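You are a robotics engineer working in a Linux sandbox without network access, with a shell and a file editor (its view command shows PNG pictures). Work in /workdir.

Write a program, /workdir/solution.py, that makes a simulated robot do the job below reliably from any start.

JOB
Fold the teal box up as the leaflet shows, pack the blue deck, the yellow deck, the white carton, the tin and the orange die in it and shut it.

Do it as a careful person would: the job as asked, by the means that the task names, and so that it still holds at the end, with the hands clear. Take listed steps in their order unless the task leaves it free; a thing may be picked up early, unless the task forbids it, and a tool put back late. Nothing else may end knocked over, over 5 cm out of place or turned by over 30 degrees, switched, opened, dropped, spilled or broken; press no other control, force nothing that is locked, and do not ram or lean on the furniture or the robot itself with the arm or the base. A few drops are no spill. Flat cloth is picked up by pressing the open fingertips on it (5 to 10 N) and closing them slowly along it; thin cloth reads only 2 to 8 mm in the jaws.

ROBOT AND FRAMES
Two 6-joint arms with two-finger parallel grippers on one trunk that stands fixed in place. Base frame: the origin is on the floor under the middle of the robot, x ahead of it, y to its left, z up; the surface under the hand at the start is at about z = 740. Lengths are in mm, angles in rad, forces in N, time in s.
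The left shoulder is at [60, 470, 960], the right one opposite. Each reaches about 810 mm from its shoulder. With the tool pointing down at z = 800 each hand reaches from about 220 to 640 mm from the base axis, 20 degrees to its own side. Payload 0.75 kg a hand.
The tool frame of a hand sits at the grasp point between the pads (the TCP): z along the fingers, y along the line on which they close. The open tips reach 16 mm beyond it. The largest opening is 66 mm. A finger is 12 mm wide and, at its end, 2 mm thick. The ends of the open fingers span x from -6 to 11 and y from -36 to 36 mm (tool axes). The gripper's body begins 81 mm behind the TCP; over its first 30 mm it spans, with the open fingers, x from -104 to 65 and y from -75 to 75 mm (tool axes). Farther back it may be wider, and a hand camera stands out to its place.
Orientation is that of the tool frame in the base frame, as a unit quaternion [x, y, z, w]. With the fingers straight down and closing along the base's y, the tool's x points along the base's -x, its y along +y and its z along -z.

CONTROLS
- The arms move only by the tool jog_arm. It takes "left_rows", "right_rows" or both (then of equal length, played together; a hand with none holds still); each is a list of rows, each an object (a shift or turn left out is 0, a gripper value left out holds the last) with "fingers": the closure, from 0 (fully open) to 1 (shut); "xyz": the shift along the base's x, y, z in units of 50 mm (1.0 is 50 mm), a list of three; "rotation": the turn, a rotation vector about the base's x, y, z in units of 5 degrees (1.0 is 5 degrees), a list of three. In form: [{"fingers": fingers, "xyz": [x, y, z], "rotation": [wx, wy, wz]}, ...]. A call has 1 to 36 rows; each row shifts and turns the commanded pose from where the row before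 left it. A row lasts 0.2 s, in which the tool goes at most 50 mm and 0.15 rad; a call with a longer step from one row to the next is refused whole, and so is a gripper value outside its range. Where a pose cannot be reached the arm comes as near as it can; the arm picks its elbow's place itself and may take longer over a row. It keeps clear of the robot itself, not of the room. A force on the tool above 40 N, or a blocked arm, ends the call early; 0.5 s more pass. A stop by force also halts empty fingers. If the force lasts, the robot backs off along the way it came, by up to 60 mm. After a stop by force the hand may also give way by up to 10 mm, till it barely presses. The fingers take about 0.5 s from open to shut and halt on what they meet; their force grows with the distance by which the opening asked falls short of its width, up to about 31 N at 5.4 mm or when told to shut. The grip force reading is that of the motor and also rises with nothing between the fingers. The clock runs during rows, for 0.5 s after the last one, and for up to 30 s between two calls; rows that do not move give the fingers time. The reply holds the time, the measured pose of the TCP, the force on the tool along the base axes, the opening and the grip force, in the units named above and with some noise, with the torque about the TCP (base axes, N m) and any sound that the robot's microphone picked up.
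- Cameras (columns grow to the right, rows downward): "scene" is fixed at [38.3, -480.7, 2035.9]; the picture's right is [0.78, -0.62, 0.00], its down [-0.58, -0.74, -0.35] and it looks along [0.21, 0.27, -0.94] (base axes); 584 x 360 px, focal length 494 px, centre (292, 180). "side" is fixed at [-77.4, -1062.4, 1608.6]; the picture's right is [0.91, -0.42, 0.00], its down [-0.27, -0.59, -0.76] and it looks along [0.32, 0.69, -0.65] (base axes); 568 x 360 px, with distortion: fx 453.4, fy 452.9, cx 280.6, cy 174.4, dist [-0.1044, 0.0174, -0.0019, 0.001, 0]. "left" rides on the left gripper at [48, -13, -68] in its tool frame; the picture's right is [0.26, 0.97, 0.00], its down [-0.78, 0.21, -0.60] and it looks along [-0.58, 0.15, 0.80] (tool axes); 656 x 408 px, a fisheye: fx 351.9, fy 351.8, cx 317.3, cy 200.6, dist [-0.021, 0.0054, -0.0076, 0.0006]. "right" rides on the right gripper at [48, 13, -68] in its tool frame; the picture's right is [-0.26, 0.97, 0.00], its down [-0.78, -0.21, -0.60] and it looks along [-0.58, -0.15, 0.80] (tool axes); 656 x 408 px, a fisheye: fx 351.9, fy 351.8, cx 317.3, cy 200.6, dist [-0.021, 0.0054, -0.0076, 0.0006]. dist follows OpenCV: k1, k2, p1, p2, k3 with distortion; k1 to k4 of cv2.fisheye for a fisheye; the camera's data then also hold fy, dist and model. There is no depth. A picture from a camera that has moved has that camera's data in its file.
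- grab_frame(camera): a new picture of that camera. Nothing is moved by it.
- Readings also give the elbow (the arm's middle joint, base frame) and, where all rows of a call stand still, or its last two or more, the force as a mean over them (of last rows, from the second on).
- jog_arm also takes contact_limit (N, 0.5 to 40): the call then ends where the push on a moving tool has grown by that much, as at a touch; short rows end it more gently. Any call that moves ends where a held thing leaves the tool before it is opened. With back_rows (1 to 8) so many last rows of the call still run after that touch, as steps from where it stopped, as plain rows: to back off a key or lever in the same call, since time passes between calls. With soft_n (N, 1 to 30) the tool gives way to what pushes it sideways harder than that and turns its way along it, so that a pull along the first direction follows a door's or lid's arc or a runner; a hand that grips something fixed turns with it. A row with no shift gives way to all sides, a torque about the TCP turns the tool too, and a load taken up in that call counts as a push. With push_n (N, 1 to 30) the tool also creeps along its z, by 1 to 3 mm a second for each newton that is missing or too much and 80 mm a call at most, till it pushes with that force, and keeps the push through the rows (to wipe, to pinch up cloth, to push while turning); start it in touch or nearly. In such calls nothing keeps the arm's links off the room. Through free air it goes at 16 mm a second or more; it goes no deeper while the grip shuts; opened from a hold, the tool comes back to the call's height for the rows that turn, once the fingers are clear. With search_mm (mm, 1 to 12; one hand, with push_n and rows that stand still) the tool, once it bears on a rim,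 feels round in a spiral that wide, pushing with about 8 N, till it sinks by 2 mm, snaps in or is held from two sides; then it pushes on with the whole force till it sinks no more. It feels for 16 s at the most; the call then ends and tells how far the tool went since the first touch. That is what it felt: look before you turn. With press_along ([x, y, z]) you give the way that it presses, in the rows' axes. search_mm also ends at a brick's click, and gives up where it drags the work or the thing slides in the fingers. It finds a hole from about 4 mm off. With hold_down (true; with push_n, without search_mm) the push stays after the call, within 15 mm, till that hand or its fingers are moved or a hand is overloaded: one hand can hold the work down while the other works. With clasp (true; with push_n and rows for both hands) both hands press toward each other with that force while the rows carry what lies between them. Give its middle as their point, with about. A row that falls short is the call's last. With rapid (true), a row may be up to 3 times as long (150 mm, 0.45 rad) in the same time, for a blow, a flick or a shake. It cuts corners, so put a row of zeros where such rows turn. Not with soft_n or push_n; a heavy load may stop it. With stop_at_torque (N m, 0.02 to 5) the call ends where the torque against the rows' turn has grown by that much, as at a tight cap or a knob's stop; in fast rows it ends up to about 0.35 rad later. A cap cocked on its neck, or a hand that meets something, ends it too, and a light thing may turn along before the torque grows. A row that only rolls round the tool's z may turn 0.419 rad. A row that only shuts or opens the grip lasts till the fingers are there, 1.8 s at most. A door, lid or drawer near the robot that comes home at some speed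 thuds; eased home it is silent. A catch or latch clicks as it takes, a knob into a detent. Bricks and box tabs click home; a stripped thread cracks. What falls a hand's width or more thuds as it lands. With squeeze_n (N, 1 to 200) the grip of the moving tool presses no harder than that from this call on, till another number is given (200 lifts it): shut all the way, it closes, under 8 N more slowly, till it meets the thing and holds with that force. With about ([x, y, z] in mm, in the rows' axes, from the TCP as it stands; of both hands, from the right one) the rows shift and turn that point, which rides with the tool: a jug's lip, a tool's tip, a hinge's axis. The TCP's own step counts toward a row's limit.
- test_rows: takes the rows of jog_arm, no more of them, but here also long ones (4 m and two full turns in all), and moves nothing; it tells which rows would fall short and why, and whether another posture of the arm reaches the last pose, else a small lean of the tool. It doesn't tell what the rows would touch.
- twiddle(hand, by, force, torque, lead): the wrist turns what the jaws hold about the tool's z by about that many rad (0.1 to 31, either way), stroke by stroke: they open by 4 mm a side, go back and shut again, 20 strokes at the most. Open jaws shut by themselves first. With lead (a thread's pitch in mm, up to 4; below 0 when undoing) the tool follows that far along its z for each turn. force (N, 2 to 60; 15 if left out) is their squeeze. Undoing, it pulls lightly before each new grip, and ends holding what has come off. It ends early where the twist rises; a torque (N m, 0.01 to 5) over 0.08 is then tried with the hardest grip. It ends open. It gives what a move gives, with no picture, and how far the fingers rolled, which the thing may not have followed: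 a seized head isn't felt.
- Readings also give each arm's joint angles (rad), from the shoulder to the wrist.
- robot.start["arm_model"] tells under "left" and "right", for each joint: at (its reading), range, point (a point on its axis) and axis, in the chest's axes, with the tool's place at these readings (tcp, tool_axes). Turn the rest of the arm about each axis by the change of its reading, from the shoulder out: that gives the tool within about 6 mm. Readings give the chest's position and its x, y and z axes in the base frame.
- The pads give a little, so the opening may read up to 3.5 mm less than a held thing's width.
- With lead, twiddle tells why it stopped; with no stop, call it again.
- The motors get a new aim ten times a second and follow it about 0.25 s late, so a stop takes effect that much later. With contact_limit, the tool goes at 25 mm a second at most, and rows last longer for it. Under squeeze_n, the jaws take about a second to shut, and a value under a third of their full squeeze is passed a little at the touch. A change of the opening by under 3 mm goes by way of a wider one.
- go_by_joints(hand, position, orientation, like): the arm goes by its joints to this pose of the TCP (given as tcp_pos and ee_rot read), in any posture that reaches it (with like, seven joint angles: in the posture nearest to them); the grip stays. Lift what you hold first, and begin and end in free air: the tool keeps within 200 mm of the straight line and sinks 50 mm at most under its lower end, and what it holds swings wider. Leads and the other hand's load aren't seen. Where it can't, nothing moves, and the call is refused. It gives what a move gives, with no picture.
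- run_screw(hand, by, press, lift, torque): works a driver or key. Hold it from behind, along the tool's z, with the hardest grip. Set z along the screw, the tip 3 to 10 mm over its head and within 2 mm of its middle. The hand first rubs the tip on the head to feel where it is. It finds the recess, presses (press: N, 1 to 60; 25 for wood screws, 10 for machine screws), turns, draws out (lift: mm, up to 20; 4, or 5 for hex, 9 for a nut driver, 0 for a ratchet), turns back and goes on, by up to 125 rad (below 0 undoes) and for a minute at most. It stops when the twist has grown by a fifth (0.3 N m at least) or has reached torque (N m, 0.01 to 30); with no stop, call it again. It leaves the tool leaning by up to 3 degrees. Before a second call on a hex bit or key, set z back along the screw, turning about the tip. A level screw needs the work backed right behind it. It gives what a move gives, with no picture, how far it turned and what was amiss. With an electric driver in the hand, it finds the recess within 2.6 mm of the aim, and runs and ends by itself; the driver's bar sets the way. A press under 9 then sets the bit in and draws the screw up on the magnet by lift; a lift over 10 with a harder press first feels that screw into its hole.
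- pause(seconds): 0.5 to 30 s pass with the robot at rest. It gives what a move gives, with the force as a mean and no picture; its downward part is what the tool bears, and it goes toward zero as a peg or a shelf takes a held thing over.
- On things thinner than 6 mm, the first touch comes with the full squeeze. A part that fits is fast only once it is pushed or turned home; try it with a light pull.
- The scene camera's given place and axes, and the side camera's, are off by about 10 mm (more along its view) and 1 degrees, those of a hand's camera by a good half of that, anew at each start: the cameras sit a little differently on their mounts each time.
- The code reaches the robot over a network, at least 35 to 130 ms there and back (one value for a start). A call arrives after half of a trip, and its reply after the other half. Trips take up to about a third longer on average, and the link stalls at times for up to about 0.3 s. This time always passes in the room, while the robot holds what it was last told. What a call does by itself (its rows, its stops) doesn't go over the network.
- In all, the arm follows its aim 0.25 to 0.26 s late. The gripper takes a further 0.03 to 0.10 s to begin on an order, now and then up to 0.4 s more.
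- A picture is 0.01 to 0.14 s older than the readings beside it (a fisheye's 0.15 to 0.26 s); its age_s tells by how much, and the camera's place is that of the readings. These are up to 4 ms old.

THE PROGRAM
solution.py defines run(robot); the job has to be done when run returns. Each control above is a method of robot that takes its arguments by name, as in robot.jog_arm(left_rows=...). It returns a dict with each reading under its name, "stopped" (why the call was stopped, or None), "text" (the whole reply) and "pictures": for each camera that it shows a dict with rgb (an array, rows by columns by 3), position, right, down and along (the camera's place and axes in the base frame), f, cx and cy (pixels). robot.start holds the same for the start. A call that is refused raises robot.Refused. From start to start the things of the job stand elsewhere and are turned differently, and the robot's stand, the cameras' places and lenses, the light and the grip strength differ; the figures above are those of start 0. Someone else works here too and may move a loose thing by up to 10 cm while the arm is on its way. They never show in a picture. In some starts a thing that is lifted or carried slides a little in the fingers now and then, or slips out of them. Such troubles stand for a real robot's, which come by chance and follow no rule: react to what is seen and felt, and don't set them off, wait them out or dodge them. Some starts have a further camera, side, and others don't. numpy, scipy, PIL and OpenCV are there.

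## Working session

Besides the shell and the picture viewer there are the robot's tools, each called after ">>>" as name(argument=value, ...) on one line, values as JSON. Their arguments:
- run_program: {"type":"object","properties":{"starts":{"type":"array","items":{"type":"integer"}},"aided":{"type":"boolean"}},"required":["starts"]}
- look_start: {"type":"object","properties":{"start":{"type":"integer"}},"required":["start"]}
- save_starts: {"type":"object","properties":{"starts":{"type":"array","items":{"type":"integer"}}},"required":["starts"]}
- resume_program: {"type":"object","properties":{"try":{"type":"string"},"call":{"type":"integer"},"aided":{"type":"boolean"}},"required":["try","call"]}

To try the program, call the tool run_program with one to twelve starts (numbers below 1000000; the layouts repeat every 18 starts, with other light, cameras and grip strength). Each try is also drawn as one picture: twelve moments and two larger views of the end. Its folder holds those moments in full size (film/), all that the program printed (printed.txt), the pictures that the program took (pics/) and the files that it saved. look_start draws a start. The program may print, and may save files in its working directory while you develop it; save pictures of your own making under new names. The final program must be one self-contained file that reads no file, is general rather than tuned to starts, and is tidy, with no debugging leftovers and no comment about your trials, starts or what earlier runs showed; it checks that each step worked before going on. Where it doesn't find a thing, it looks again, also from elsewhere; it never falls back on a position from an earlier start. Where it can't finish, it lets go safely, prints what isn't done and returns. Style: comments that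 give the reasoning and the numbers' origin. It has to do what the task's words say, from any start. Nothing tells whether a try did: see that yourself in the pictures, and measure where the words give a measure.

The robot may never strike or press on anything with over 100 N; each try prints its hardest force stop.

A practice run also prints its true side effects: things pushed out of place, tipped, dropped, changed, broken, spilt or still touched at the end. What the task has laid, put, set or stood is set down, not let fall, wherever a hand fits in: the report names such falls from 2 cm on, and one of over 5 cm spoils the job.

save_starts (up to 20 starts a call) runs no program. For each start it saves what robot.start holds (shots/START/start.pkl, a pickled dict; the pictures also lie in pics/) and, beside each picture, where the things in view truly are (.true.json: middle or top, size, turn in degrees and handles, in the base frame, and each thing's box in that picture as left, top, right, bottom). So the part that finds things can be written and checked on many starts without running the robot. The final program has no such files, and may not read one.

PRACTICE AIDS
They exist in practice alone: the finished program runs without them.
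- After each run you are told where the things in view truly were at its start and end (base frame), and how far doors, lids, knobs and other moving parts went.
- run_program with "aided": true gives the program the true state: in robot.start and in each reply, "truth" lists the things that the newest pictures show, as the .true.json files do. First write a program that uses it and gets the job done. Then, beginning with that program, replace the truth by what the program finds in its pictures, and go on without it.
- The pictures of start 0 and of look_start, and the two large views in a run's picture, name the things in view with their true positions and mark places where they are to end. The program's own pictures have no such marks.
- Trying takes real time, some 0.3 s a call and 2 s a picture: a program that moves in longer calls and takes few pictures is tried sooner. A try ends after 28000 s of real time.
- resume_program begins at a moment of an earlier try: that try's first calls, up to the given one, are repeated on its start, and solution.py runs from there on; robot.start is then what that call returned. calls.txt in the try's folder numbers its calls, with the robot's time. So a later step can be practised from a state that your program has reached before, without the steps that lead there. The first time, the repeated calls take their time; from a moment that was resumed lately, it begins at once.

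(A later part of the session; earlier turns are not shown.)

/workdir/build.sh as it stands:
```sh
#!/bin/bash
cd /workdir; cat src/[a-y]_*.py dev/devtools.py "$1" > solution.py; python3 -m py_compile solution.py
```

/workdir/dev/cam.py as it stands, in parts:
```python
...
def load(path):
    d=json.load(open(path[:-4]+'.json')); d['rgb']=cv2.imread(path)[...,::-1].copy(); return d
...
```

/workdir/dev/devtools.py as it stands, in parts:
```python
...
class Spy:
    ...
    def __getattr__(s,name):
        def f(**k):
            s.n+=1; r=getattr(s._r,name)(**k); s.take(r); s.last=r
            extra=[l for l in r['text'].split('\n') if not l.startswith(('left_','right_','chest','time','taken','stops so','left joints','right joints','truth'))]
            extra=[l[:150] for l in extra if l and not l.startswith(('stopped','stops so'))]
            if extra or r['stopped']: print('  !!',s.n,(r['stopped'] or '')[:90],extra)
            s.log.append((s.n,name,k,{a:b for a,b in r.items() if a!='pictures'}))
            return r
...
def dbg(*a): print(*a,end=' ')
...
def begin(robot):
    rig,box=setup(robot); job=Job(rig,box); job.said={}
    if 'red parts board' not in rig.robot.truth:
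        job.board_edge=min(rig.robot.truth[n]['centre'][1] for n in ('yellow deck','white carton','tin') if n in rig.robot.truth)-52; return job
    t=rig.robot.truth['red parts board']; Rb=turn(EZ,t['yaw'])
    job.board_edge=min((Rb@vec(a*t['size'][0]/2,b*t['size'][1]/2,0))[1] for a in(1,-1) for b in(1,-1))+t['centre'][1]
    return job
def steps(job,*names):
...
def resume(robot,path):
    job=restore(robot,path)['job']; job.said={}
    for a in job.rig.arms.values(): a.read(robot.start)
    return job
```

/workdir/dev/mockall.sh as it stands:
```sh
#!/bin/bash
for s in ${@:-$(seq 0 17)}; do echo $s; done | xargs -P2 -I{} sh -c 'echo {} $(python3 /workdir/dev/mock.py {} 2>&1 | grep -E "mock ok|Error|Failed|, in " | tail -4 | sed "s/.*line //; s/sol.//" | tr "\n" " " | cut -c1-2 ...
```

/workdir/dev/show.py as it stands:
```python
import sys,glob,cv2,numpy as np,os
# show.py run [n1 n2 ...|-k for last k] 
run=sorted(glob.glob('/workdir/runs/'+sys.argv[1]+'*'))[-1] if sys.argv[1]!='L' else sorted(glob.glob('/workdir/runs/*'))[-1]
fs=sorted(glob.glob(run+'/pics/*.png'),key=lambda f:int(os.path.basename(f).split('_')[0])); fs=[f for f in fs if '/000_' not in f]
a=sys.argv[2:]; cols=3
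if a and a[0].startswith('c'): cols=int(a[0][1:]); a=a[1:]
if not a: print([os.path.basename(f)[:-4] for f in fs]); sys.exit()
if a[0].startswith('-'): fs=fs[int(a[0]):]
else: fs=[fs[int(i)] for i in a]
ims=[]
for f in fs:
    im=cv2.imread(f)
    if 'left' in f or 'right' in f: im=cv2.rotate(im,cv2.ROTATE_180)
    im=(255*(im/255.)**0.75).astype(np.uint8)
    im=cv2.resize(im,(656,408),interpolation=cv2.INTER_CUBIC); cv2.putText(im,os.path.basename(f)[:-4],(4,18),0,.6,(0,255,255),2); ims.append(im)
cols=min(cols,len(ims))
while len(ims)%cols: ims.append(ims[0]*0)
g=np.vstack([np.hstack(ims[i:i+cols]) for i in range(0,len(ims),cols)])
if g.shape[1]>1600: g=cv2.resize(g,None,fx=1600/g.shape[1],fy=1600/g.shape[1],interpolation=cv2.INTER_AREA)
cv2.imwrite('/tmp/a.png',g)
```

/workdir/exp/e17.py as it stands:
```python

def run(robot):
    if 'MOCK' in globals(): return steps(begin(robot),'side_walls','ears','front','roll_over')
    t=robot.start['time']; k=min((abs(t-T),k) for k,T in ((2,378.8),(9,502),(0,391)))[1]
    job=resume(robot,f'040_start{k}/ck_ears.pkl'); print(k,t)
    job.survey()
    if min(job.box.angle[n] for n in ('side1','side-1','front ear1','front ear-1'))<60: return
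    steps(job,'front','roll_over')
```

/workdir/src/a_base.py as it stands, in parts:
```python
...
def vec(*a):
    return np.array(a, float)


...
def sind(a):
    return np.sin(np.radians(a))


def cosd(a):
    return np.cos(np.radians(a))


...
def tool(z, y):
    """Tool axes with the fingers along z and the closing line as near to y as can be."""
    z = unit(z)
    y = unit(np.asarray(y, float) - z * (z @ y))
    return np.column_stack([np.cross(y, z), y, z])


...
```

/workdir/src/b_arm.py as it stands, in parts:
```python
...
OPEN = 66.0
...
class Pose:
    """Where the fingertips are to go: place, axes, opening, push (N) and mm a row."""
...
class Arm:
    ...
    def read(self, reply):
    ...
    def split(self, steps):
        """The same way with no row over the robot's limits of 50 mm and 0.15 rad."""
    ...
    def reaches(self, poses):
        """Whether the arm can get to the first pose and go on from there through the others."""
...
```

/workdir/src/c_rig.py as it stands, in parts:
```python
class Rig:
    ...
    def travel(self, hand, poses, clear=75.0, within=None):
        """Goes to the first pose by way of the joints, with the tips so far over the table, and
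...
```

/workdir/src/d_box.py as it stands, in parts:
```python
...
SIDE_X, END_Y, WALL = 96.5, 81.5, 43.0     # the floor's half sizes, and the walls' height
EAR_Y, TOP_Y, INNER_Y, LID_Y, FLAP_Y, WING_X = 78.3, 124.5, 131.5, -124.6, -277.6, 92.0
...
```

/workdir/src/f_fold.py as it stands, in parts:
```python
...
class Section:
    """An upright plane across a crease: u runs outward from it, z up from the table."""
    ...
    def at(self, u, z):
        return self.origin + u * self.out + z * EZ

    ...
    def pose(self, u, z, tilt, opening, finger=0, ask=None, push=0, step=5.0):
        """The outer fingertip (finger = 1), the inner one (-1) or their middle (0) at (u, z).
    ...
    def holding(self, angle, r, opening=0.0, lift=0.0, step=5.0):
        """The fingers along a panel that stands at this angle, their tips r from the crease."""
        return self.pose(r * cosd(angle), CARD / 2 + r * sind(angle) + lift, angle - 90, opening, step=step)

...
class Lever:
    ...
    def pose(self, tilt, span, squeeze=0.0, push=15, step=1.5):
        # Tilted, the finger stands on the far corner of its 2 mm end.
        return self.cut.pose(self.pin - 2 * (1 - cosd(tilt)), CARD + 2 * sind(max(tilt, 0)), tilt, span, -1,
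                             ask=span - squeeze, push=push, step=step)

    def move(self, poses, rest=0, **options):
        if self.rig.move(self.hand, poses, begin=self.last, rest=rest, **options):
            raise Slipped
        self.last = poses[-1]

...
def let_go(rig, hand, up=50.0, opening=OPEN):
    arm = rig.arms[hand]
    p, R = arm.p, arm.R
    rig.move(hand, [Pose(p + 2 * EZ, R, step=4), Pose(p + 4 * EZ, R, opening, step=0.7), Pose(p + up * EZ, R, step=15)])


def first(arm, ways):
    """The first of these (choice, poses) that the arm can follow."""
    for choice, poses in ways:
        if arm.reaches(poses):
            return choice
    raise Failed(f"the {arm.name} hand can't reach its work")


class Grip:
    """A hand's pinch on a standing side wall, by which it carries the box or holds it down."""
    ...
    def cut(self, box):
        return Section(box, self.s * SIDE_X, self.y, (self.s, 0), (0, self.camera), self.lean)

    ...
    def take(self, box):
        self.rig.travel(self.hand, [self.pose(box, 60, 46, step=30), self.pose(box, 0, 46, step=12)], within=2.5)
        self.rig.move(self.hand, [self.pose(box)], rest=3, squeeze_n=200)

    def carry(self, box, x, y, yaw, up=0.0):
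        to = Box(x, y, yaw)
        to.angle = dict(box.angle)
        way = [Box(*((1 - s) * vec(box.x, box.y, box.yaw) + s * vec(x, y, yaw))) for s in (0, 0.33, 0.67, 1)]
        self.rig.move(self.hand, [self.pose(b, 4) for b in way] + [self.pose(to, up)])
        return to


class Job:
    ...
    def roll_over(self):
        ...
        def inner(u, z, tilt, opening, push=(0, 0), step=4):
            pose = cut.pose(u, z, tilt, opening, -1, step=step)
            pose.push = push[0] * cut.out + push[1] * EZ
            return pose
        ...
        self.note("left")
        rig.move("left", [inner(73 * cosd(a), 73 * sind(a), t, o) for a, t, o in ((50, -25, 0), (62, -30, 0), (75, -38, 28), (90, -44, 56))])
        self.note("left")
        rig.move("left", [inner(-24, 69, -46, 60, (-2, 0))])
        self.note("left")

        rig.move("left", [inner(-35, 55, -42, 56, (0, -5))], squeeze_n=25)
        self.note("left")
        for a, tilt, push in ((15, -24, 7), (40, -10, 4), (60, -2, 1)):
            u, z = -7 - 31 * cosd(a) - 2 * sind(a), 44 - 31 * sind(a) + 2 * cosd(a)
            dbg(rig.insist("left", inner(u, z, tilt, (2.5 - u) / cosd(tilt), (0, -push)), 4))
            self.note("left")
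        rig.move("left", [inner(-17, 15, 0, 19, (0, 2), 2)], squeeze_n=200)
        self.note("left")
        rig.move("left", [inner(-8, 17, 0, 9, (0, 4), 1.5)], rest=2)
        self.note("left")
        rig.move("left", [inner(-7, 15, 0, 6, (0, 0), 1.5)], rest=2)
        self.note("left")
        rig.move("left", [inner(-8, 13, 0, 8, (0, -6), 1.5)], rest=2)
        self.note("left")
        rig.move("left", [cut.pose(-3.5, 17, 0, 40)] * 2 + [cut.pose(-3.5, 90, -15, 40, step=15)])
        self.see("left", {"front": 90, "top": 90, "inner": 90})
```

>>> resume_program(try="040_start2", call=135, aided=true)

```text
start 2: the program ran to its end; ended at 466 s after 56 calls; force stops 0; side effects: travel box right side is still touched; picture: runs/048_start2/film.png
truly, at the start (base frame, mm): teal box middle [419.0, -180.0, 741.0], turned 177.0 degrees; blue deck middle [484.0, 151.0, 758.0], turned -87.0 degrees; teal box inside top [418.0, -182.0, 743.0], turned 177.0 degrees; yellow deck middle [483.0, 55.0, 758.0], turned -94.0 degrees; white carton middle [383.0, 56.0, 762.0], turned -85.0 degrees; tin middle [384.0, 152.0, 761.0], turned -90.0 degrees; orange die middle [293.0, 104.0, 761.0], turned -76.0 degrees; red parts board middle [388.0, 104.0, 744.0], turned -90.0 degrees; teal box right side middle [301.0, -174.0, 741.0], turned to 0.0 degrees (shut 90.0, open 0.0); teal box inner wall middle [427.0, -28.0, 741.0], turned to 0.0 degrees (shut 90.0, open 0.0); teal box right front ear middle [306.0, -69.0, 741.0], turned to -0.0 degrees (shut 90.0, open 0.0); teal box wall top middle [425.0, -52.0, 741.0], turned to -0.0 degrees (shut 90.0, open 0.0); teal box front wall middle [424.0, -77.0, 741.0], turned to -0.0 degrees (shut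 90.0, open 0.0); teal box right back ear middle [295.0, -276.0, 741.0], turned to 0.0 degrees (shut 90.0, open 0.0); teal box back wall middle [413.0, -283.0, 741.0], turned to -0.0 degrees (shut 90.0, open 0.0); teal box left side middle [537.0, -187.0, 741.0], turned to 0.0 degrees (shut 90.0, open 0.0)
truly, at the end (base frame, mm): teal box middle [386.0, -113.0, 742.0], turned 180.0 degrees; blue deck middle [484.0, 155.0, 758.0], turned -87.0 degrees; teal box inside top [386.0, -115.0, 743.0], turned 180.0 degrees; yellow deck middle [484.0, 59.0, 758.0], turned -94.0 degrees; white carton middle [384.0, 58.0, 762.0], turned -85.0 degrees; tin middle [384.0, 154.0, 761.0], turned -90.0 degrees; orange die middle [294.0, 106.0, 761.0], turned -76.0 degrees; teal box right side middle [289.0, -113.0, 763.0], turned to 89.1 degrees (shut 90.0, open 0.0); teal box right back ear middle [312.0, -198.0, 763.0], turned to 73.5 degrees (shut 90.0, open 0.0); teal box inner wall middle [387.0, -24.0, 795.0], turned to 34.3 degrees (shut 90.0, open 0.0); teal box right front ear middle [317.0, -33.0, 763.0], turned to 86.4 degrees (shut 90.0, open 0.0); teal box wall top middle [387.0, -6.0, 779.0], turned to 56.8 degrees (shut 90.0, open 0.0); teal box front wall middle [387.0, -18.0, 759.0], turned to 51.6 degrees (shut 90.0, open 0.0); teal box back wall middle [385.0, -217.0, 742.0], turned to -0.0 degrees (shut 90.0, open 0.0); teal box left front ear middle [460.0, -31.0, 767.0], turned to 80.9 degrees (shut 90.0, open 0.0); teal box right lid wing middle [276.0, -317.0, 742.0], turned to 0.2 degrees (shut 90.0, open 0.0)
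truly, parts that move: teal box right side turns from 90 (shut) to 0 (open) degrees: 0 at the start, 0 to 90.1 on the way, 89.1 at the end; teal box inner wall turns from 90 (shut) to 0 (open) degrees: 0 at the start, 0 to 63.4 on the way, 34.3 at the end; teal box right front ear turns from 90 (shut) to 0 (open) degrees: -0 at the start, -0 to 107.6 on the way, 86.4 at the end; teal box wall top turns from 90 (shut) to 0 (open) degrees: -0 at the start, -0 to 97.9 on the way, 56.8 at the end; teal box front wall turns from 90 (shut) to 0 (open) degrees: -0 at the start, -0 to 91.4 on the way, 51.6 at the end; teal box right back ear turns from 90 (shut) to 0 (open) degrees: 0 at the start, 0 to 73.6 on the way, 73.5 at the end; teal box back wall turns from 90 (shut) to 0 (open) degrees: -0 at the start, -1.7 to 0.6 on the way, -0 at the end; teal box left side turns from 90 (shut) to 0 (open) degrees: 0 at the start, 0 to 80.9 on the way, 80.9 at the end
2 377.1
[137r -1,-42,147 o66 F2,3,-1 | 408,-186 -10 s-=81 fe-=79 be-=74 s+=81 be+=64 fe+=74]
[145r -94,-43,44 o2 F0,0,-3 | 396,-225 -1 t7]
[153l -52,83,86 o66 F-3,7,1 | 394,-232 -3 I=6 fe-=82 T=8 F=62 fe+=81]
[157l -51,80,80 o40 F2,-2,-2 | 385,-117 -3 s-=90 fe-=89 T=5 F=81 fe+=87]
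[159l -52,36,59 o32 F-4,9,5 | 386,-117 -2 I=12 fe-=108 T=66 F=91 fe+=102]
[161l -57,109,107 o20 F3,-4,-2 | 386,-117 -2 fe-=87 T=33 F=51 fe+=81]
== front 161
[163l -54,147,53 o0 F0,-1,2 | 386,-117 -2]
[165l -51,104,53 o56 F0,0,2 | 386,-117 -2 I=2 T=42 F=72 fe+=85]
[167l -50,81,48 o60 F-3,4,2 | 387,-117 -2 fe-=90 F=90 fe+=95]
[169l -49,69,34 o56 F-1,4,5 | 387,-117 -2 I=11 T=66 fe+=99]
[-4.5  0.5 -1.9] [173l -51,64,28 o44 F0,3,4 | 387,-116 -2 I=8 T=94 fe+=90]
  !! 174 stopped in row 4 (left hand): the held thing left the tool; the commanded pose is now the  []
  !! 175 stopped in row 1 (left hand): the held thing left the tool; the commanded pose is now the  []
[0. 0. 0.] [176l -50,66,24 o35 F-1,1,3 | 387,-116 -2 I=23 T=98]
  !! 177 stopped in row 3 (left hand): the held thing left the tool; the commanded pose is now the  []
[-0.4 -3.4 -6.7] [181l -51,70,18 o25 F-2,4,5 | 389,-118 -2 I=49]
[183l -53,74,18 o20 F-3,4,0 | 388,-116 -1 I=58]
[185l -53,76,19 o18 F4,-9,-4 | 387,-115 -2 I=62]
[187l -53,76,19 o18 F-4,5,3 | 388,-116 -2]
[189l -52,75,17 o18 F1,-3,14 | 388,-116 -2 T=95]
[191l -54,82,86 o40 F2,-5,-1 | 386,-113 0 I=34 fe-=86 T=57 F=52 fe+=81]
== roll_over 191
```

```bash
cd /workdir; python3 - <<'E'
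s=open('src/f_fold.py').read()
a=s.index("        for a, tilt, push in ((15, -24, 7)"); b=s.index("        rig.move(\"left\", [cut.pose(-3.5, 17, 0, 40)] * 2")
s=s[:a]+'''        rig.move("left", [inner(u, z, tilt, (2.5 - u) / cosd(tilt), (0, -push), 3) for u, z, tilt, push in ((-37, 38, -24, 8), (-32, 25, -10, 7), (-27, 14, -2, 7), (-26, 3, 0, 10))], rest=2)
        self.note("left")
        rig.move("left", [inner(-26, 3, 0, 28, (0, -3)), inner(-17, 3, 0, 18, (0, -2), 2)], squeeze_n=200)
        self.note("left")
        rig.move("left", [inner(-8, 3, 0, 9, (0, -2), 1.5)], rest=2)
        self.note("left")
        rig.move("left", [inner(-5, 3, 0, 3, (0, 0), 1.5)], rest=2)
        self.note("left")
'''+s[b:]
s=s.replace("[cut.pose(-3.5, 17, 0, 40)] * 2","[cut.pose(-3.5, 5, 0, 30)] * 2")
open('src/f_fold.py','w').write(s)
s=open('dev/devtools.py').read()
s=s.replace("if extra or r['stopped']: print","if extra or r['stopped'] and 'held thing' not in r['stopped']: print")
open('dev/devtools.py','w').write(s)
E
./build.sh exp/e17.py; dev/mockall.sh 2
```

```text
2 mock ok
```

>>> resume_program(try="040_start2", call=135, aided=true)

```text
start 2: the program ran to its end; ended at 457 s after 42 calls; force stops 0; side effects: travel box right side is still touched; picture: runs/049_start2/film.png
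truly, at the start (base frame, mm): teal box middle [419.0, -180.0, 741.0], turned 177.0 degrees; blue deck middle [484.0, 151.0, 758.0], turned -87.0 degrees; teal box inside top [418.0, -182.0, 743.0], turned 177.0 degrees; yellow deck middle [483.0, 55.0, 758.0], turned -94.0 degrees; white carton middle [383.0, 56.0, 762.0], turned -85.0 degrees; tin middle [384.0, 152.0, 761.0], turned -90.0 degrees; orange die middle [293.0, 104.0, 761.0], turned -76.0 degrees; red parts board middle [388.0, 104.0, 744.0], turned -90.0 degrees; teal box right side middle [301.0, -174.0, 741.0], turned to 0.0 degrees (shut 90.0, open 0.0); teal box inner wall middle [427.0, -28.0, 741.0], turned to 0.0 degrees (shut 90.0, open 0.0); teal box right front ear middle [306.0, -69.0, 741.0], turned to -0.0 degrees (shut 90.0, open 0.0); teal box wall top middle [425.0, -52.0, 741.0], turned to -0.0 degrees (shut 90.0, open 0.0); teal box front wall middle [424.0, -77.0, 741.0], turned to -0.0 degrees (shut 90.0, open 0.0); teal box right back ear middle [295.0, -276.0, 741.0], turned to 0.0 degrees (shut 90.0, open 0.0); teal box back wall middle [413.0, -283.0, 741.0], turned to -0.0 degrees (shut 90.0, open 0.0); teal box left side middle [537.0, -187.0, 741.0], turned to 0.0 degrees (shut 90.0, open 0.0)
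truly, at the end (base frame, mm): teal box middle [389.0, -118.0, 741.0], turned 178.0 degrees; blue deck middle [484.0, 155.0, 758.0], turned -87.0 degrees; teal box inside top [389.0, -120.0, 743.0], turned 178.0 degrees; yellow deck middle [484.0, 59.0, 758.0], turned -94.0 degrees; white carton middle [384.0, 58.0, 762.0], turned -85.0 degrees; tin middle [384.0, 154.0, 761.0], turned -90.0 degrees; orange die middle [294.0, 106.0, 761.0], turned -76.0 degrees; teal box right back ear middle [313.0, -201.0, 763.0], turned to 73.5 degrees (shut 90.0, open 0.0); teal box right side middle [292.0, -115.0, 763.0], turned to 89.4 degrees (shut 90.0, open 0.0); teal box wall top middle [391.0, -40.0, 785.0], turned to 76.3 degrees (shut 90.0, open 0.0); teal box right front ear middle [322.0, -38.0, 763.0], turned to 89.6 degrees (shut 90.0, open 0.0); teal box inner wall middle [391.0, -43.0, 765.0], turned to 102.4 degrees (shut 90.0, open 0.0); teal box front wall middle [391.0, -36.0, 763.0], turned to 89.5 degrees (shut 90.0, open 0.0); teal box back wall middle [385.0, -221.0, 742.0], turned to 0.2 degrees (shut 90.0, open 0.0); teal box left front ear middle [461.0, -42.0, 764.0], turned to 89.5 degrees (shut 90.0, open 0.0); teal box right lid wing middle [274.0, -319.0, 742.0], turned to 0.1 degrees (shut 90.0, open 0.0)
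truly, parts that move: teal box right side turns from 90 (shut) to 0 (open) degrees: 0 at the start, 0 to 90 on the way, 89.4 at the end; teal box inner wall turns from 90 (shut) to 0 (open) degrees: 0 at the start, 0 to 109.7 on the way, 102.4 at the end; teal box right front ear turns from 90 (shut) to 0 (open) degrees: -0 at the start, -0 to 106.8 on the way, 89.6 at the end; teal box wall top turns from 90 (shut) to 0 (open) degrees: -0 at the start, -0 to 97.6 on the way, 76.3 at the end; teal box front wall turns from 90 (shut) to 0 (open) degrees: -0 at the start, -0 to 91.4 on the way, 89.5 at the end; teal box right back ear turns from 90 (shut) to 0 (open) degrees: 0 at the start, 0 to 73.6 on the way, 73.5 at the end; teal box back wall turns from 90 (shut) to 0 (open) degrees: -0 at the start, -1.7 to 0.3 on the way, 0.2 at the end; teal box left side turns from 90 (shut) to 0 (open) degrees: 0 at the start, 0 to 80.9 on the way, 80.9 at the end
2 377.1
[137r -1,-42,147 o66 F2,3,-1 | 408,-186 -10 s-=81 fe-=79 be-=74 s+=81 be+=64 fe+=74]
[144r -92,-47,44 o2 F0,0,-2 | 399,-229 -2 t7 s-=84]
[151l -54,84,86 o66 F-5,8,1 | 399,-238 -4 s-=80 I=7 fe-=82 T=8 F=60 fe+=80]
[155l -52,80,81 o41 F2,-1,-2 | 386,-118 -3 s-=89 I=4 fe-=89 T=5 F=80 fe+=86]
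[157l -52,36,61 o32 F-3,6,6 | 387,-119 -3 I=12 fe-=107 T=62 F=91 fe+=103]
[159l -59,110,108 o20 F1,-2,-2 | 388,-119 -3 fe-=86 T=31 F=51]
== front 159
[161l -57,151,49 o0 F-3,3,2 | 388,-118 -2 fe+=81]
[163l -48,106,55 o56 F0,0,2 | 388,-118 -2 I=2 T=38 F=72 fe+=85]
[165l -46,83,50 o59 F-1,4,2 | 388,-118 -2 fe-=90 F=89 fe+=94]
[167l -45,71,37 o56 F-2,4,6 | 388,-118 -2 I=11 T=60 fe+=99]
[169l -48,70,0 o29 F-2,5,5 | 388,-118 -2 I=56 T=98 fe+=90]
[171l -48,74,1 o21 F3,-3,-2 | 388,-118 -2 I=79 T=85]
[173l -48,78,1 o11 F5,-6,-1 | 389,-119 -2 I=107 T=70]
[175l -48,80,1 o8 F3,-4,-5 | 388,-118 -2 I=110]
[177l -54,75,90 o40 F2,-6,-1 | 389,-118 -2 I=102 T=76]
== roll_over 177
```

```bash
cd /workdir; python3 - <<'E'
import pickle
log,views=pickle.load(open('/workdir/runs/049_start2/log.pkl','rb'))
for n,name,k,r in log:
    if 168<=n<=176 and name=='jog_arm':
        print(n,[l for l in r['text'].split('\n') if not l.startswith(('left_','right_','chest','time','left j','right j'))],[k for k in r if not k.startswith(('left_','right_'))], r['left_grasp_force'])
for v in views[-4:]:
    T=v[-1]; print(v[0],[(n[9:],T[n]['now']) for n in T if n[9:] in('front wall','wall top','inner wall','left side')])
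print(views[-1][-1]['teal box inner wall'])
E
python3 dev/show.py 049 c2 -4
```

```text
168 ['stops so far: 1, the hardest at 40 N'] ['stopped', 'text', 'time', "left joints allow a turn about the tool's z of", 'chest position', 'chest axes', 'stops so far', 'truth'] 1.2
170 ['stops so far: 1, the hardest at 40 N'] ['stopped', 'text', 'time', "left joints allow a turn about the tool's z of", 'chest position', 'chest axes', 'stops so far', 'truth'] 18.5
172 ['stops so far: 1, the hardest at 40 N'] ['stopped', 'text', 'time', "left joints allow a turn about the tool's z of", 'chest position', 'chest axes', 'stops so far', 'truth'] 9.7
174 ['stops so far: 1, the hardest at 40 N'] ['stopped', 'text', 'time', "left joints allow a turn about the tool's z of", 'chest position', 'chest axes', 'stops so far', 'truth'] 17.6
176 ['stops so far: 1, the hardest at 40 N'] ['stopped', 'text', 'time', "left joints allow a turn about the tool's z of", 'chest position', 'chest axes', 'stops so far', 'truth'] 0.1
171 [('wall top', 84.8), ('inner wall', 78.9), ('front wall', 88.4)]
173 [('wall top', 70.0), ('inner wall', 107.2), ('front wall', 89.7)]
175 [('wall top', 70.4), ('inner wall', 109.7), ('front wall', 90.0)]
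177 [('wall top', 76.3), ('inner wall', 102.5), ('front wall', 89.5)]
{'name': 'teal box inner wall', 'centre': [391.0, -43.0, 765.0], 'handles': [[391.0, -44.0, 752.0]], 'moves': 'turns', 'axis': [1.0, -0.03, 0.0], 'pivot': [391.0, -43.0, 786.0], 'now': 102.5, 'shut_open': [90.0, 0.0]}
```

View /tmp/a.png

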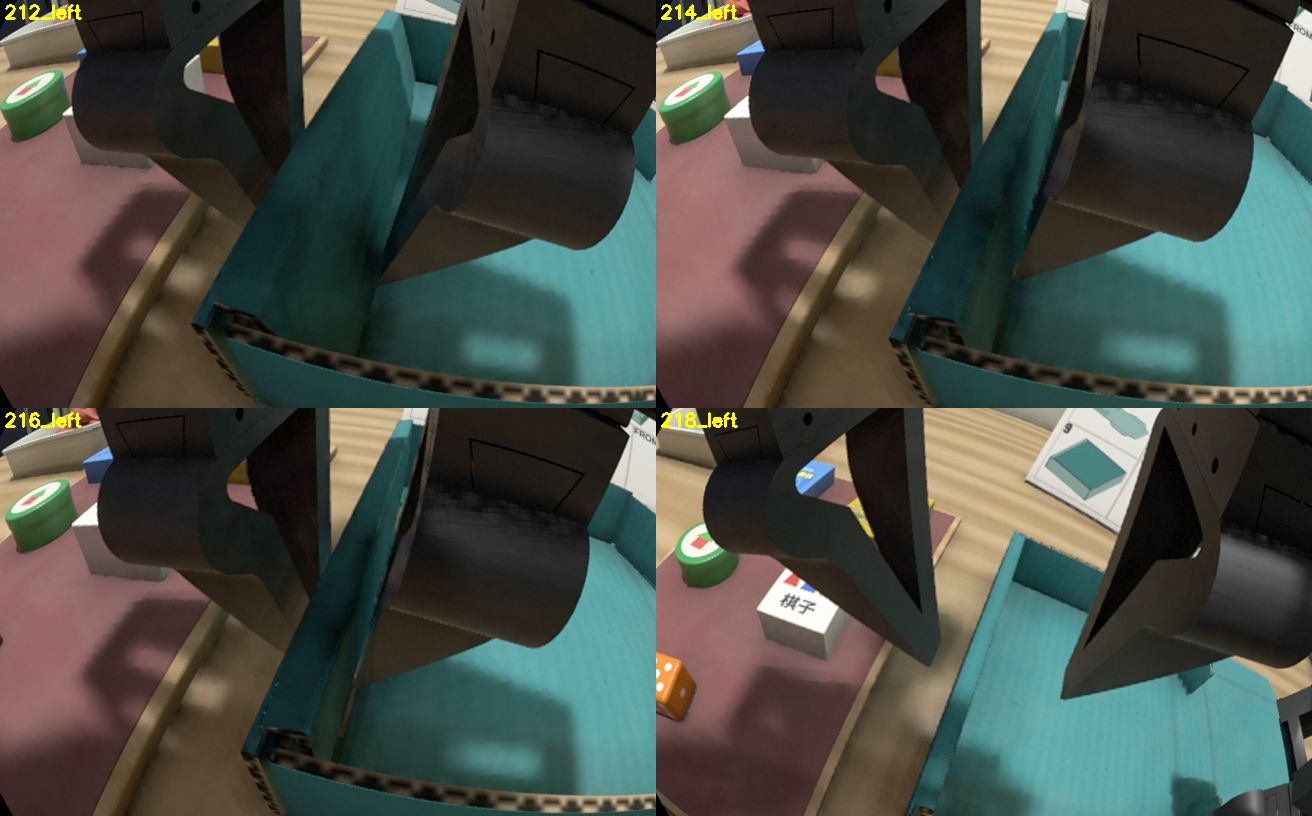

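```bash
cd /workdir; cat >> src/f_fold.py <<'E'
        ways = [[Pose(self.box.at(-45, 77, z), self.box.R @ tool((0.2, -0.05, -1), (k, 0, 0)), 0, (0, 0, -push), step)
                 for z, push, step in ((75, 0, 30), (50, 0, 8), (45, 22, 1.5), (75, 0, 10))] for k in (1, -1)]
        way = first(left, ((w, w) for w in ways))
        rig.travel("left", way[:2], within=2)
        rig.move("left", way[2:3], rest=3)
        self.note("left")
        rig.move("left", way[3:])
        self.note("left")
        rig.move("right", [grip.pose(self.box)])
        self.box = grip.carry(self.box, 405, min(self.board_edge - 115, -100), 0)
        let_go(rig, "right", 80, 46)
        self.see("right")

    def raise_lid(self):
        rig, box = self.rig, self.box
        rig.travel("right", [Pose(box.at(-20, -260, 150), box.R @ tool((0, 0.5, -1), (0, 1, 0)), OPEN)])
        grip = self.grip = first(self.left, ((g, [g.pose(box, 60), g.pose(box)]) for g in (
            Grip(rig, "left", -1, 20, camera, camera * 42, 89) for camera in (-1, 1))))
        grip.take(box)
        rig.move("left", [grip.pose(box, 32)])
        self.see("left")
        cut = Section(self.box, -35, -END_Y, (0, -1), (-1, 0))

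        def outer(u, z, tilt=-48, step=8):
            return cut.pose(u, z, tilt, OPEN, 1, step=step)
        rig.travel("right", [outer(243, 80, step=30), outer(243, 18, step=12)], within=2.5)
        self.note("right")
        rig.move("right", [outer(230, 7, step=5), outer(208, 7, step=5)])
        rig.move("left", [grip.pose(box, push=20, step=3)])
        self.note("right")
        rig.move("right", [outer(208 * cosd(a), 208 * sind(a), np.interp(a, (20, 90), (-48, -25))) for a in (10, 20, 30, 40)])
        self.note("right")
        rig.move("right", [outer(180 * cosd(a), 180 * sind(a), np.interp(a, (20, 90), (-48, -25))) for a in (55, 70, 85, 100, 110)], rest=15)
        self.note("right")
        rig.move("right", [outer(170 * cosd(a), 170 * sind(a), -25) for a in (90, 70)] + [outer(110, 150, -25), outer(150, 230, -35, 20)])
        self.see("right", {"back": 52, "lid": 8})

    def wing(self, s):
        rig, box, name = self.rig, self.box, f"wing{s}"

        def pose(side, slant, angle, back=0.0, opening=0.0, step=5.0):
            along = vec(-s * sind(slant), cosd(slant))
            return box.bent({name: angle}).holding(name, *(vec(s * (WING_X + 19), LID_Y - 119) - back * along), along, side, opening, step)
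        angles = np.linspace(box.angle[name], 150, 7)
        k = first(self.right, (((side, slant), [pose(side, slant, angles[0], 55)] + [pose(side, slant, a) for a in angles])
                               for slant in (30, 22, 15) for side in (1, -1)))
        dbg(k)
        rig.travel("right", [pose(*k, angles[0], 55, 50, 30), pose(*k, angles[0], 0, 50, 12)], 240, within=2)
        self.note("right")
        rig.move("right", [pose(*k, angles[0])], rest=3, squeeze_n=200)
        rig.move("right", [pose(*k, a, step=5 if a < 115 else 2) for a in angles], rest=20)
        self.note("right")
        rig.move("right", [pose(*k, 115), pose(*k, 88), *[pose(*k, 88, 0, 24)] * 2, pose(*k, 88, 70, 24, 15)])
        self.see("right", {name: 85})

    def wings(self):
        self.wing(1)
        self.wing(-1)

    def flap(self):
        rig, box = self.rig, self.box

        def pose(low, angle, back=0.0, opening=0.0):
            bent = box.bent({"back": box.angle["back"] - low, "flap": angle})
            return bent.holding("flap", 0, FLAP_Y - 12 - back, (0, 1), side, opening, 6)
        low = box.angle["back"] + box.angle["lid"] - 30
        way = [(0, 0), (low / 2, 30), (low, 70), (low, 105)]
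        for side in (1, -1):
            if self.right.reaches([pose(*w) for w in way]):
                break
        rig.travel("right", [pose(0, 0, 60, 50), pose(0, 0, 0, 50)], 240, within=2)
        rig.move("right", [pose(0, 0)], rest=3, squeeze_n=200)
        rig.move("right", [pose(*w) for w in way], rest=10)
        self.note("right")
        rig.move("right", [pose(low, 65), pose(0, 58), *[pose(0, 58, 0, 30)] * 2, pose(0, 58, 60, 30)])
        self.see("right", {"flap": 58})
E
cat > exp/e17.py <<'E'

def run(robot):
    if 'MOCK' in globals(): return steps(begin(robot),'side_walls','ears','front','roll_over','raise_lid','wings','flap')
    t=robot.start['time']; k=min((abs(t-T),k) for k,T in ((2,378.8),(9,502),(0,391)))[1]
    job=resume(robot,f'040_start{k}/ck_ears.pkl'); print(k,t)
    job.survey()
    if min(job.box.angle[n] for n in ('side1','side-1','front ear1','front ear-1'))<60: return
    steps(job,'front','roll_over','raise_lid','wings','flap')
E
./build.sh exp/e17.py; dev/mockall.sh 2 0 7 4 6 3
```

```text
0 mock ok
2 mock ok
3 mock ok
4 365, in move 252, in plan raise Failed(f"the {self.name} arm can't reach {to.p.round()}") Failed: the right arm can't reach [ 386. -113. 749.]
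6 mock ok
7 mock ok
```

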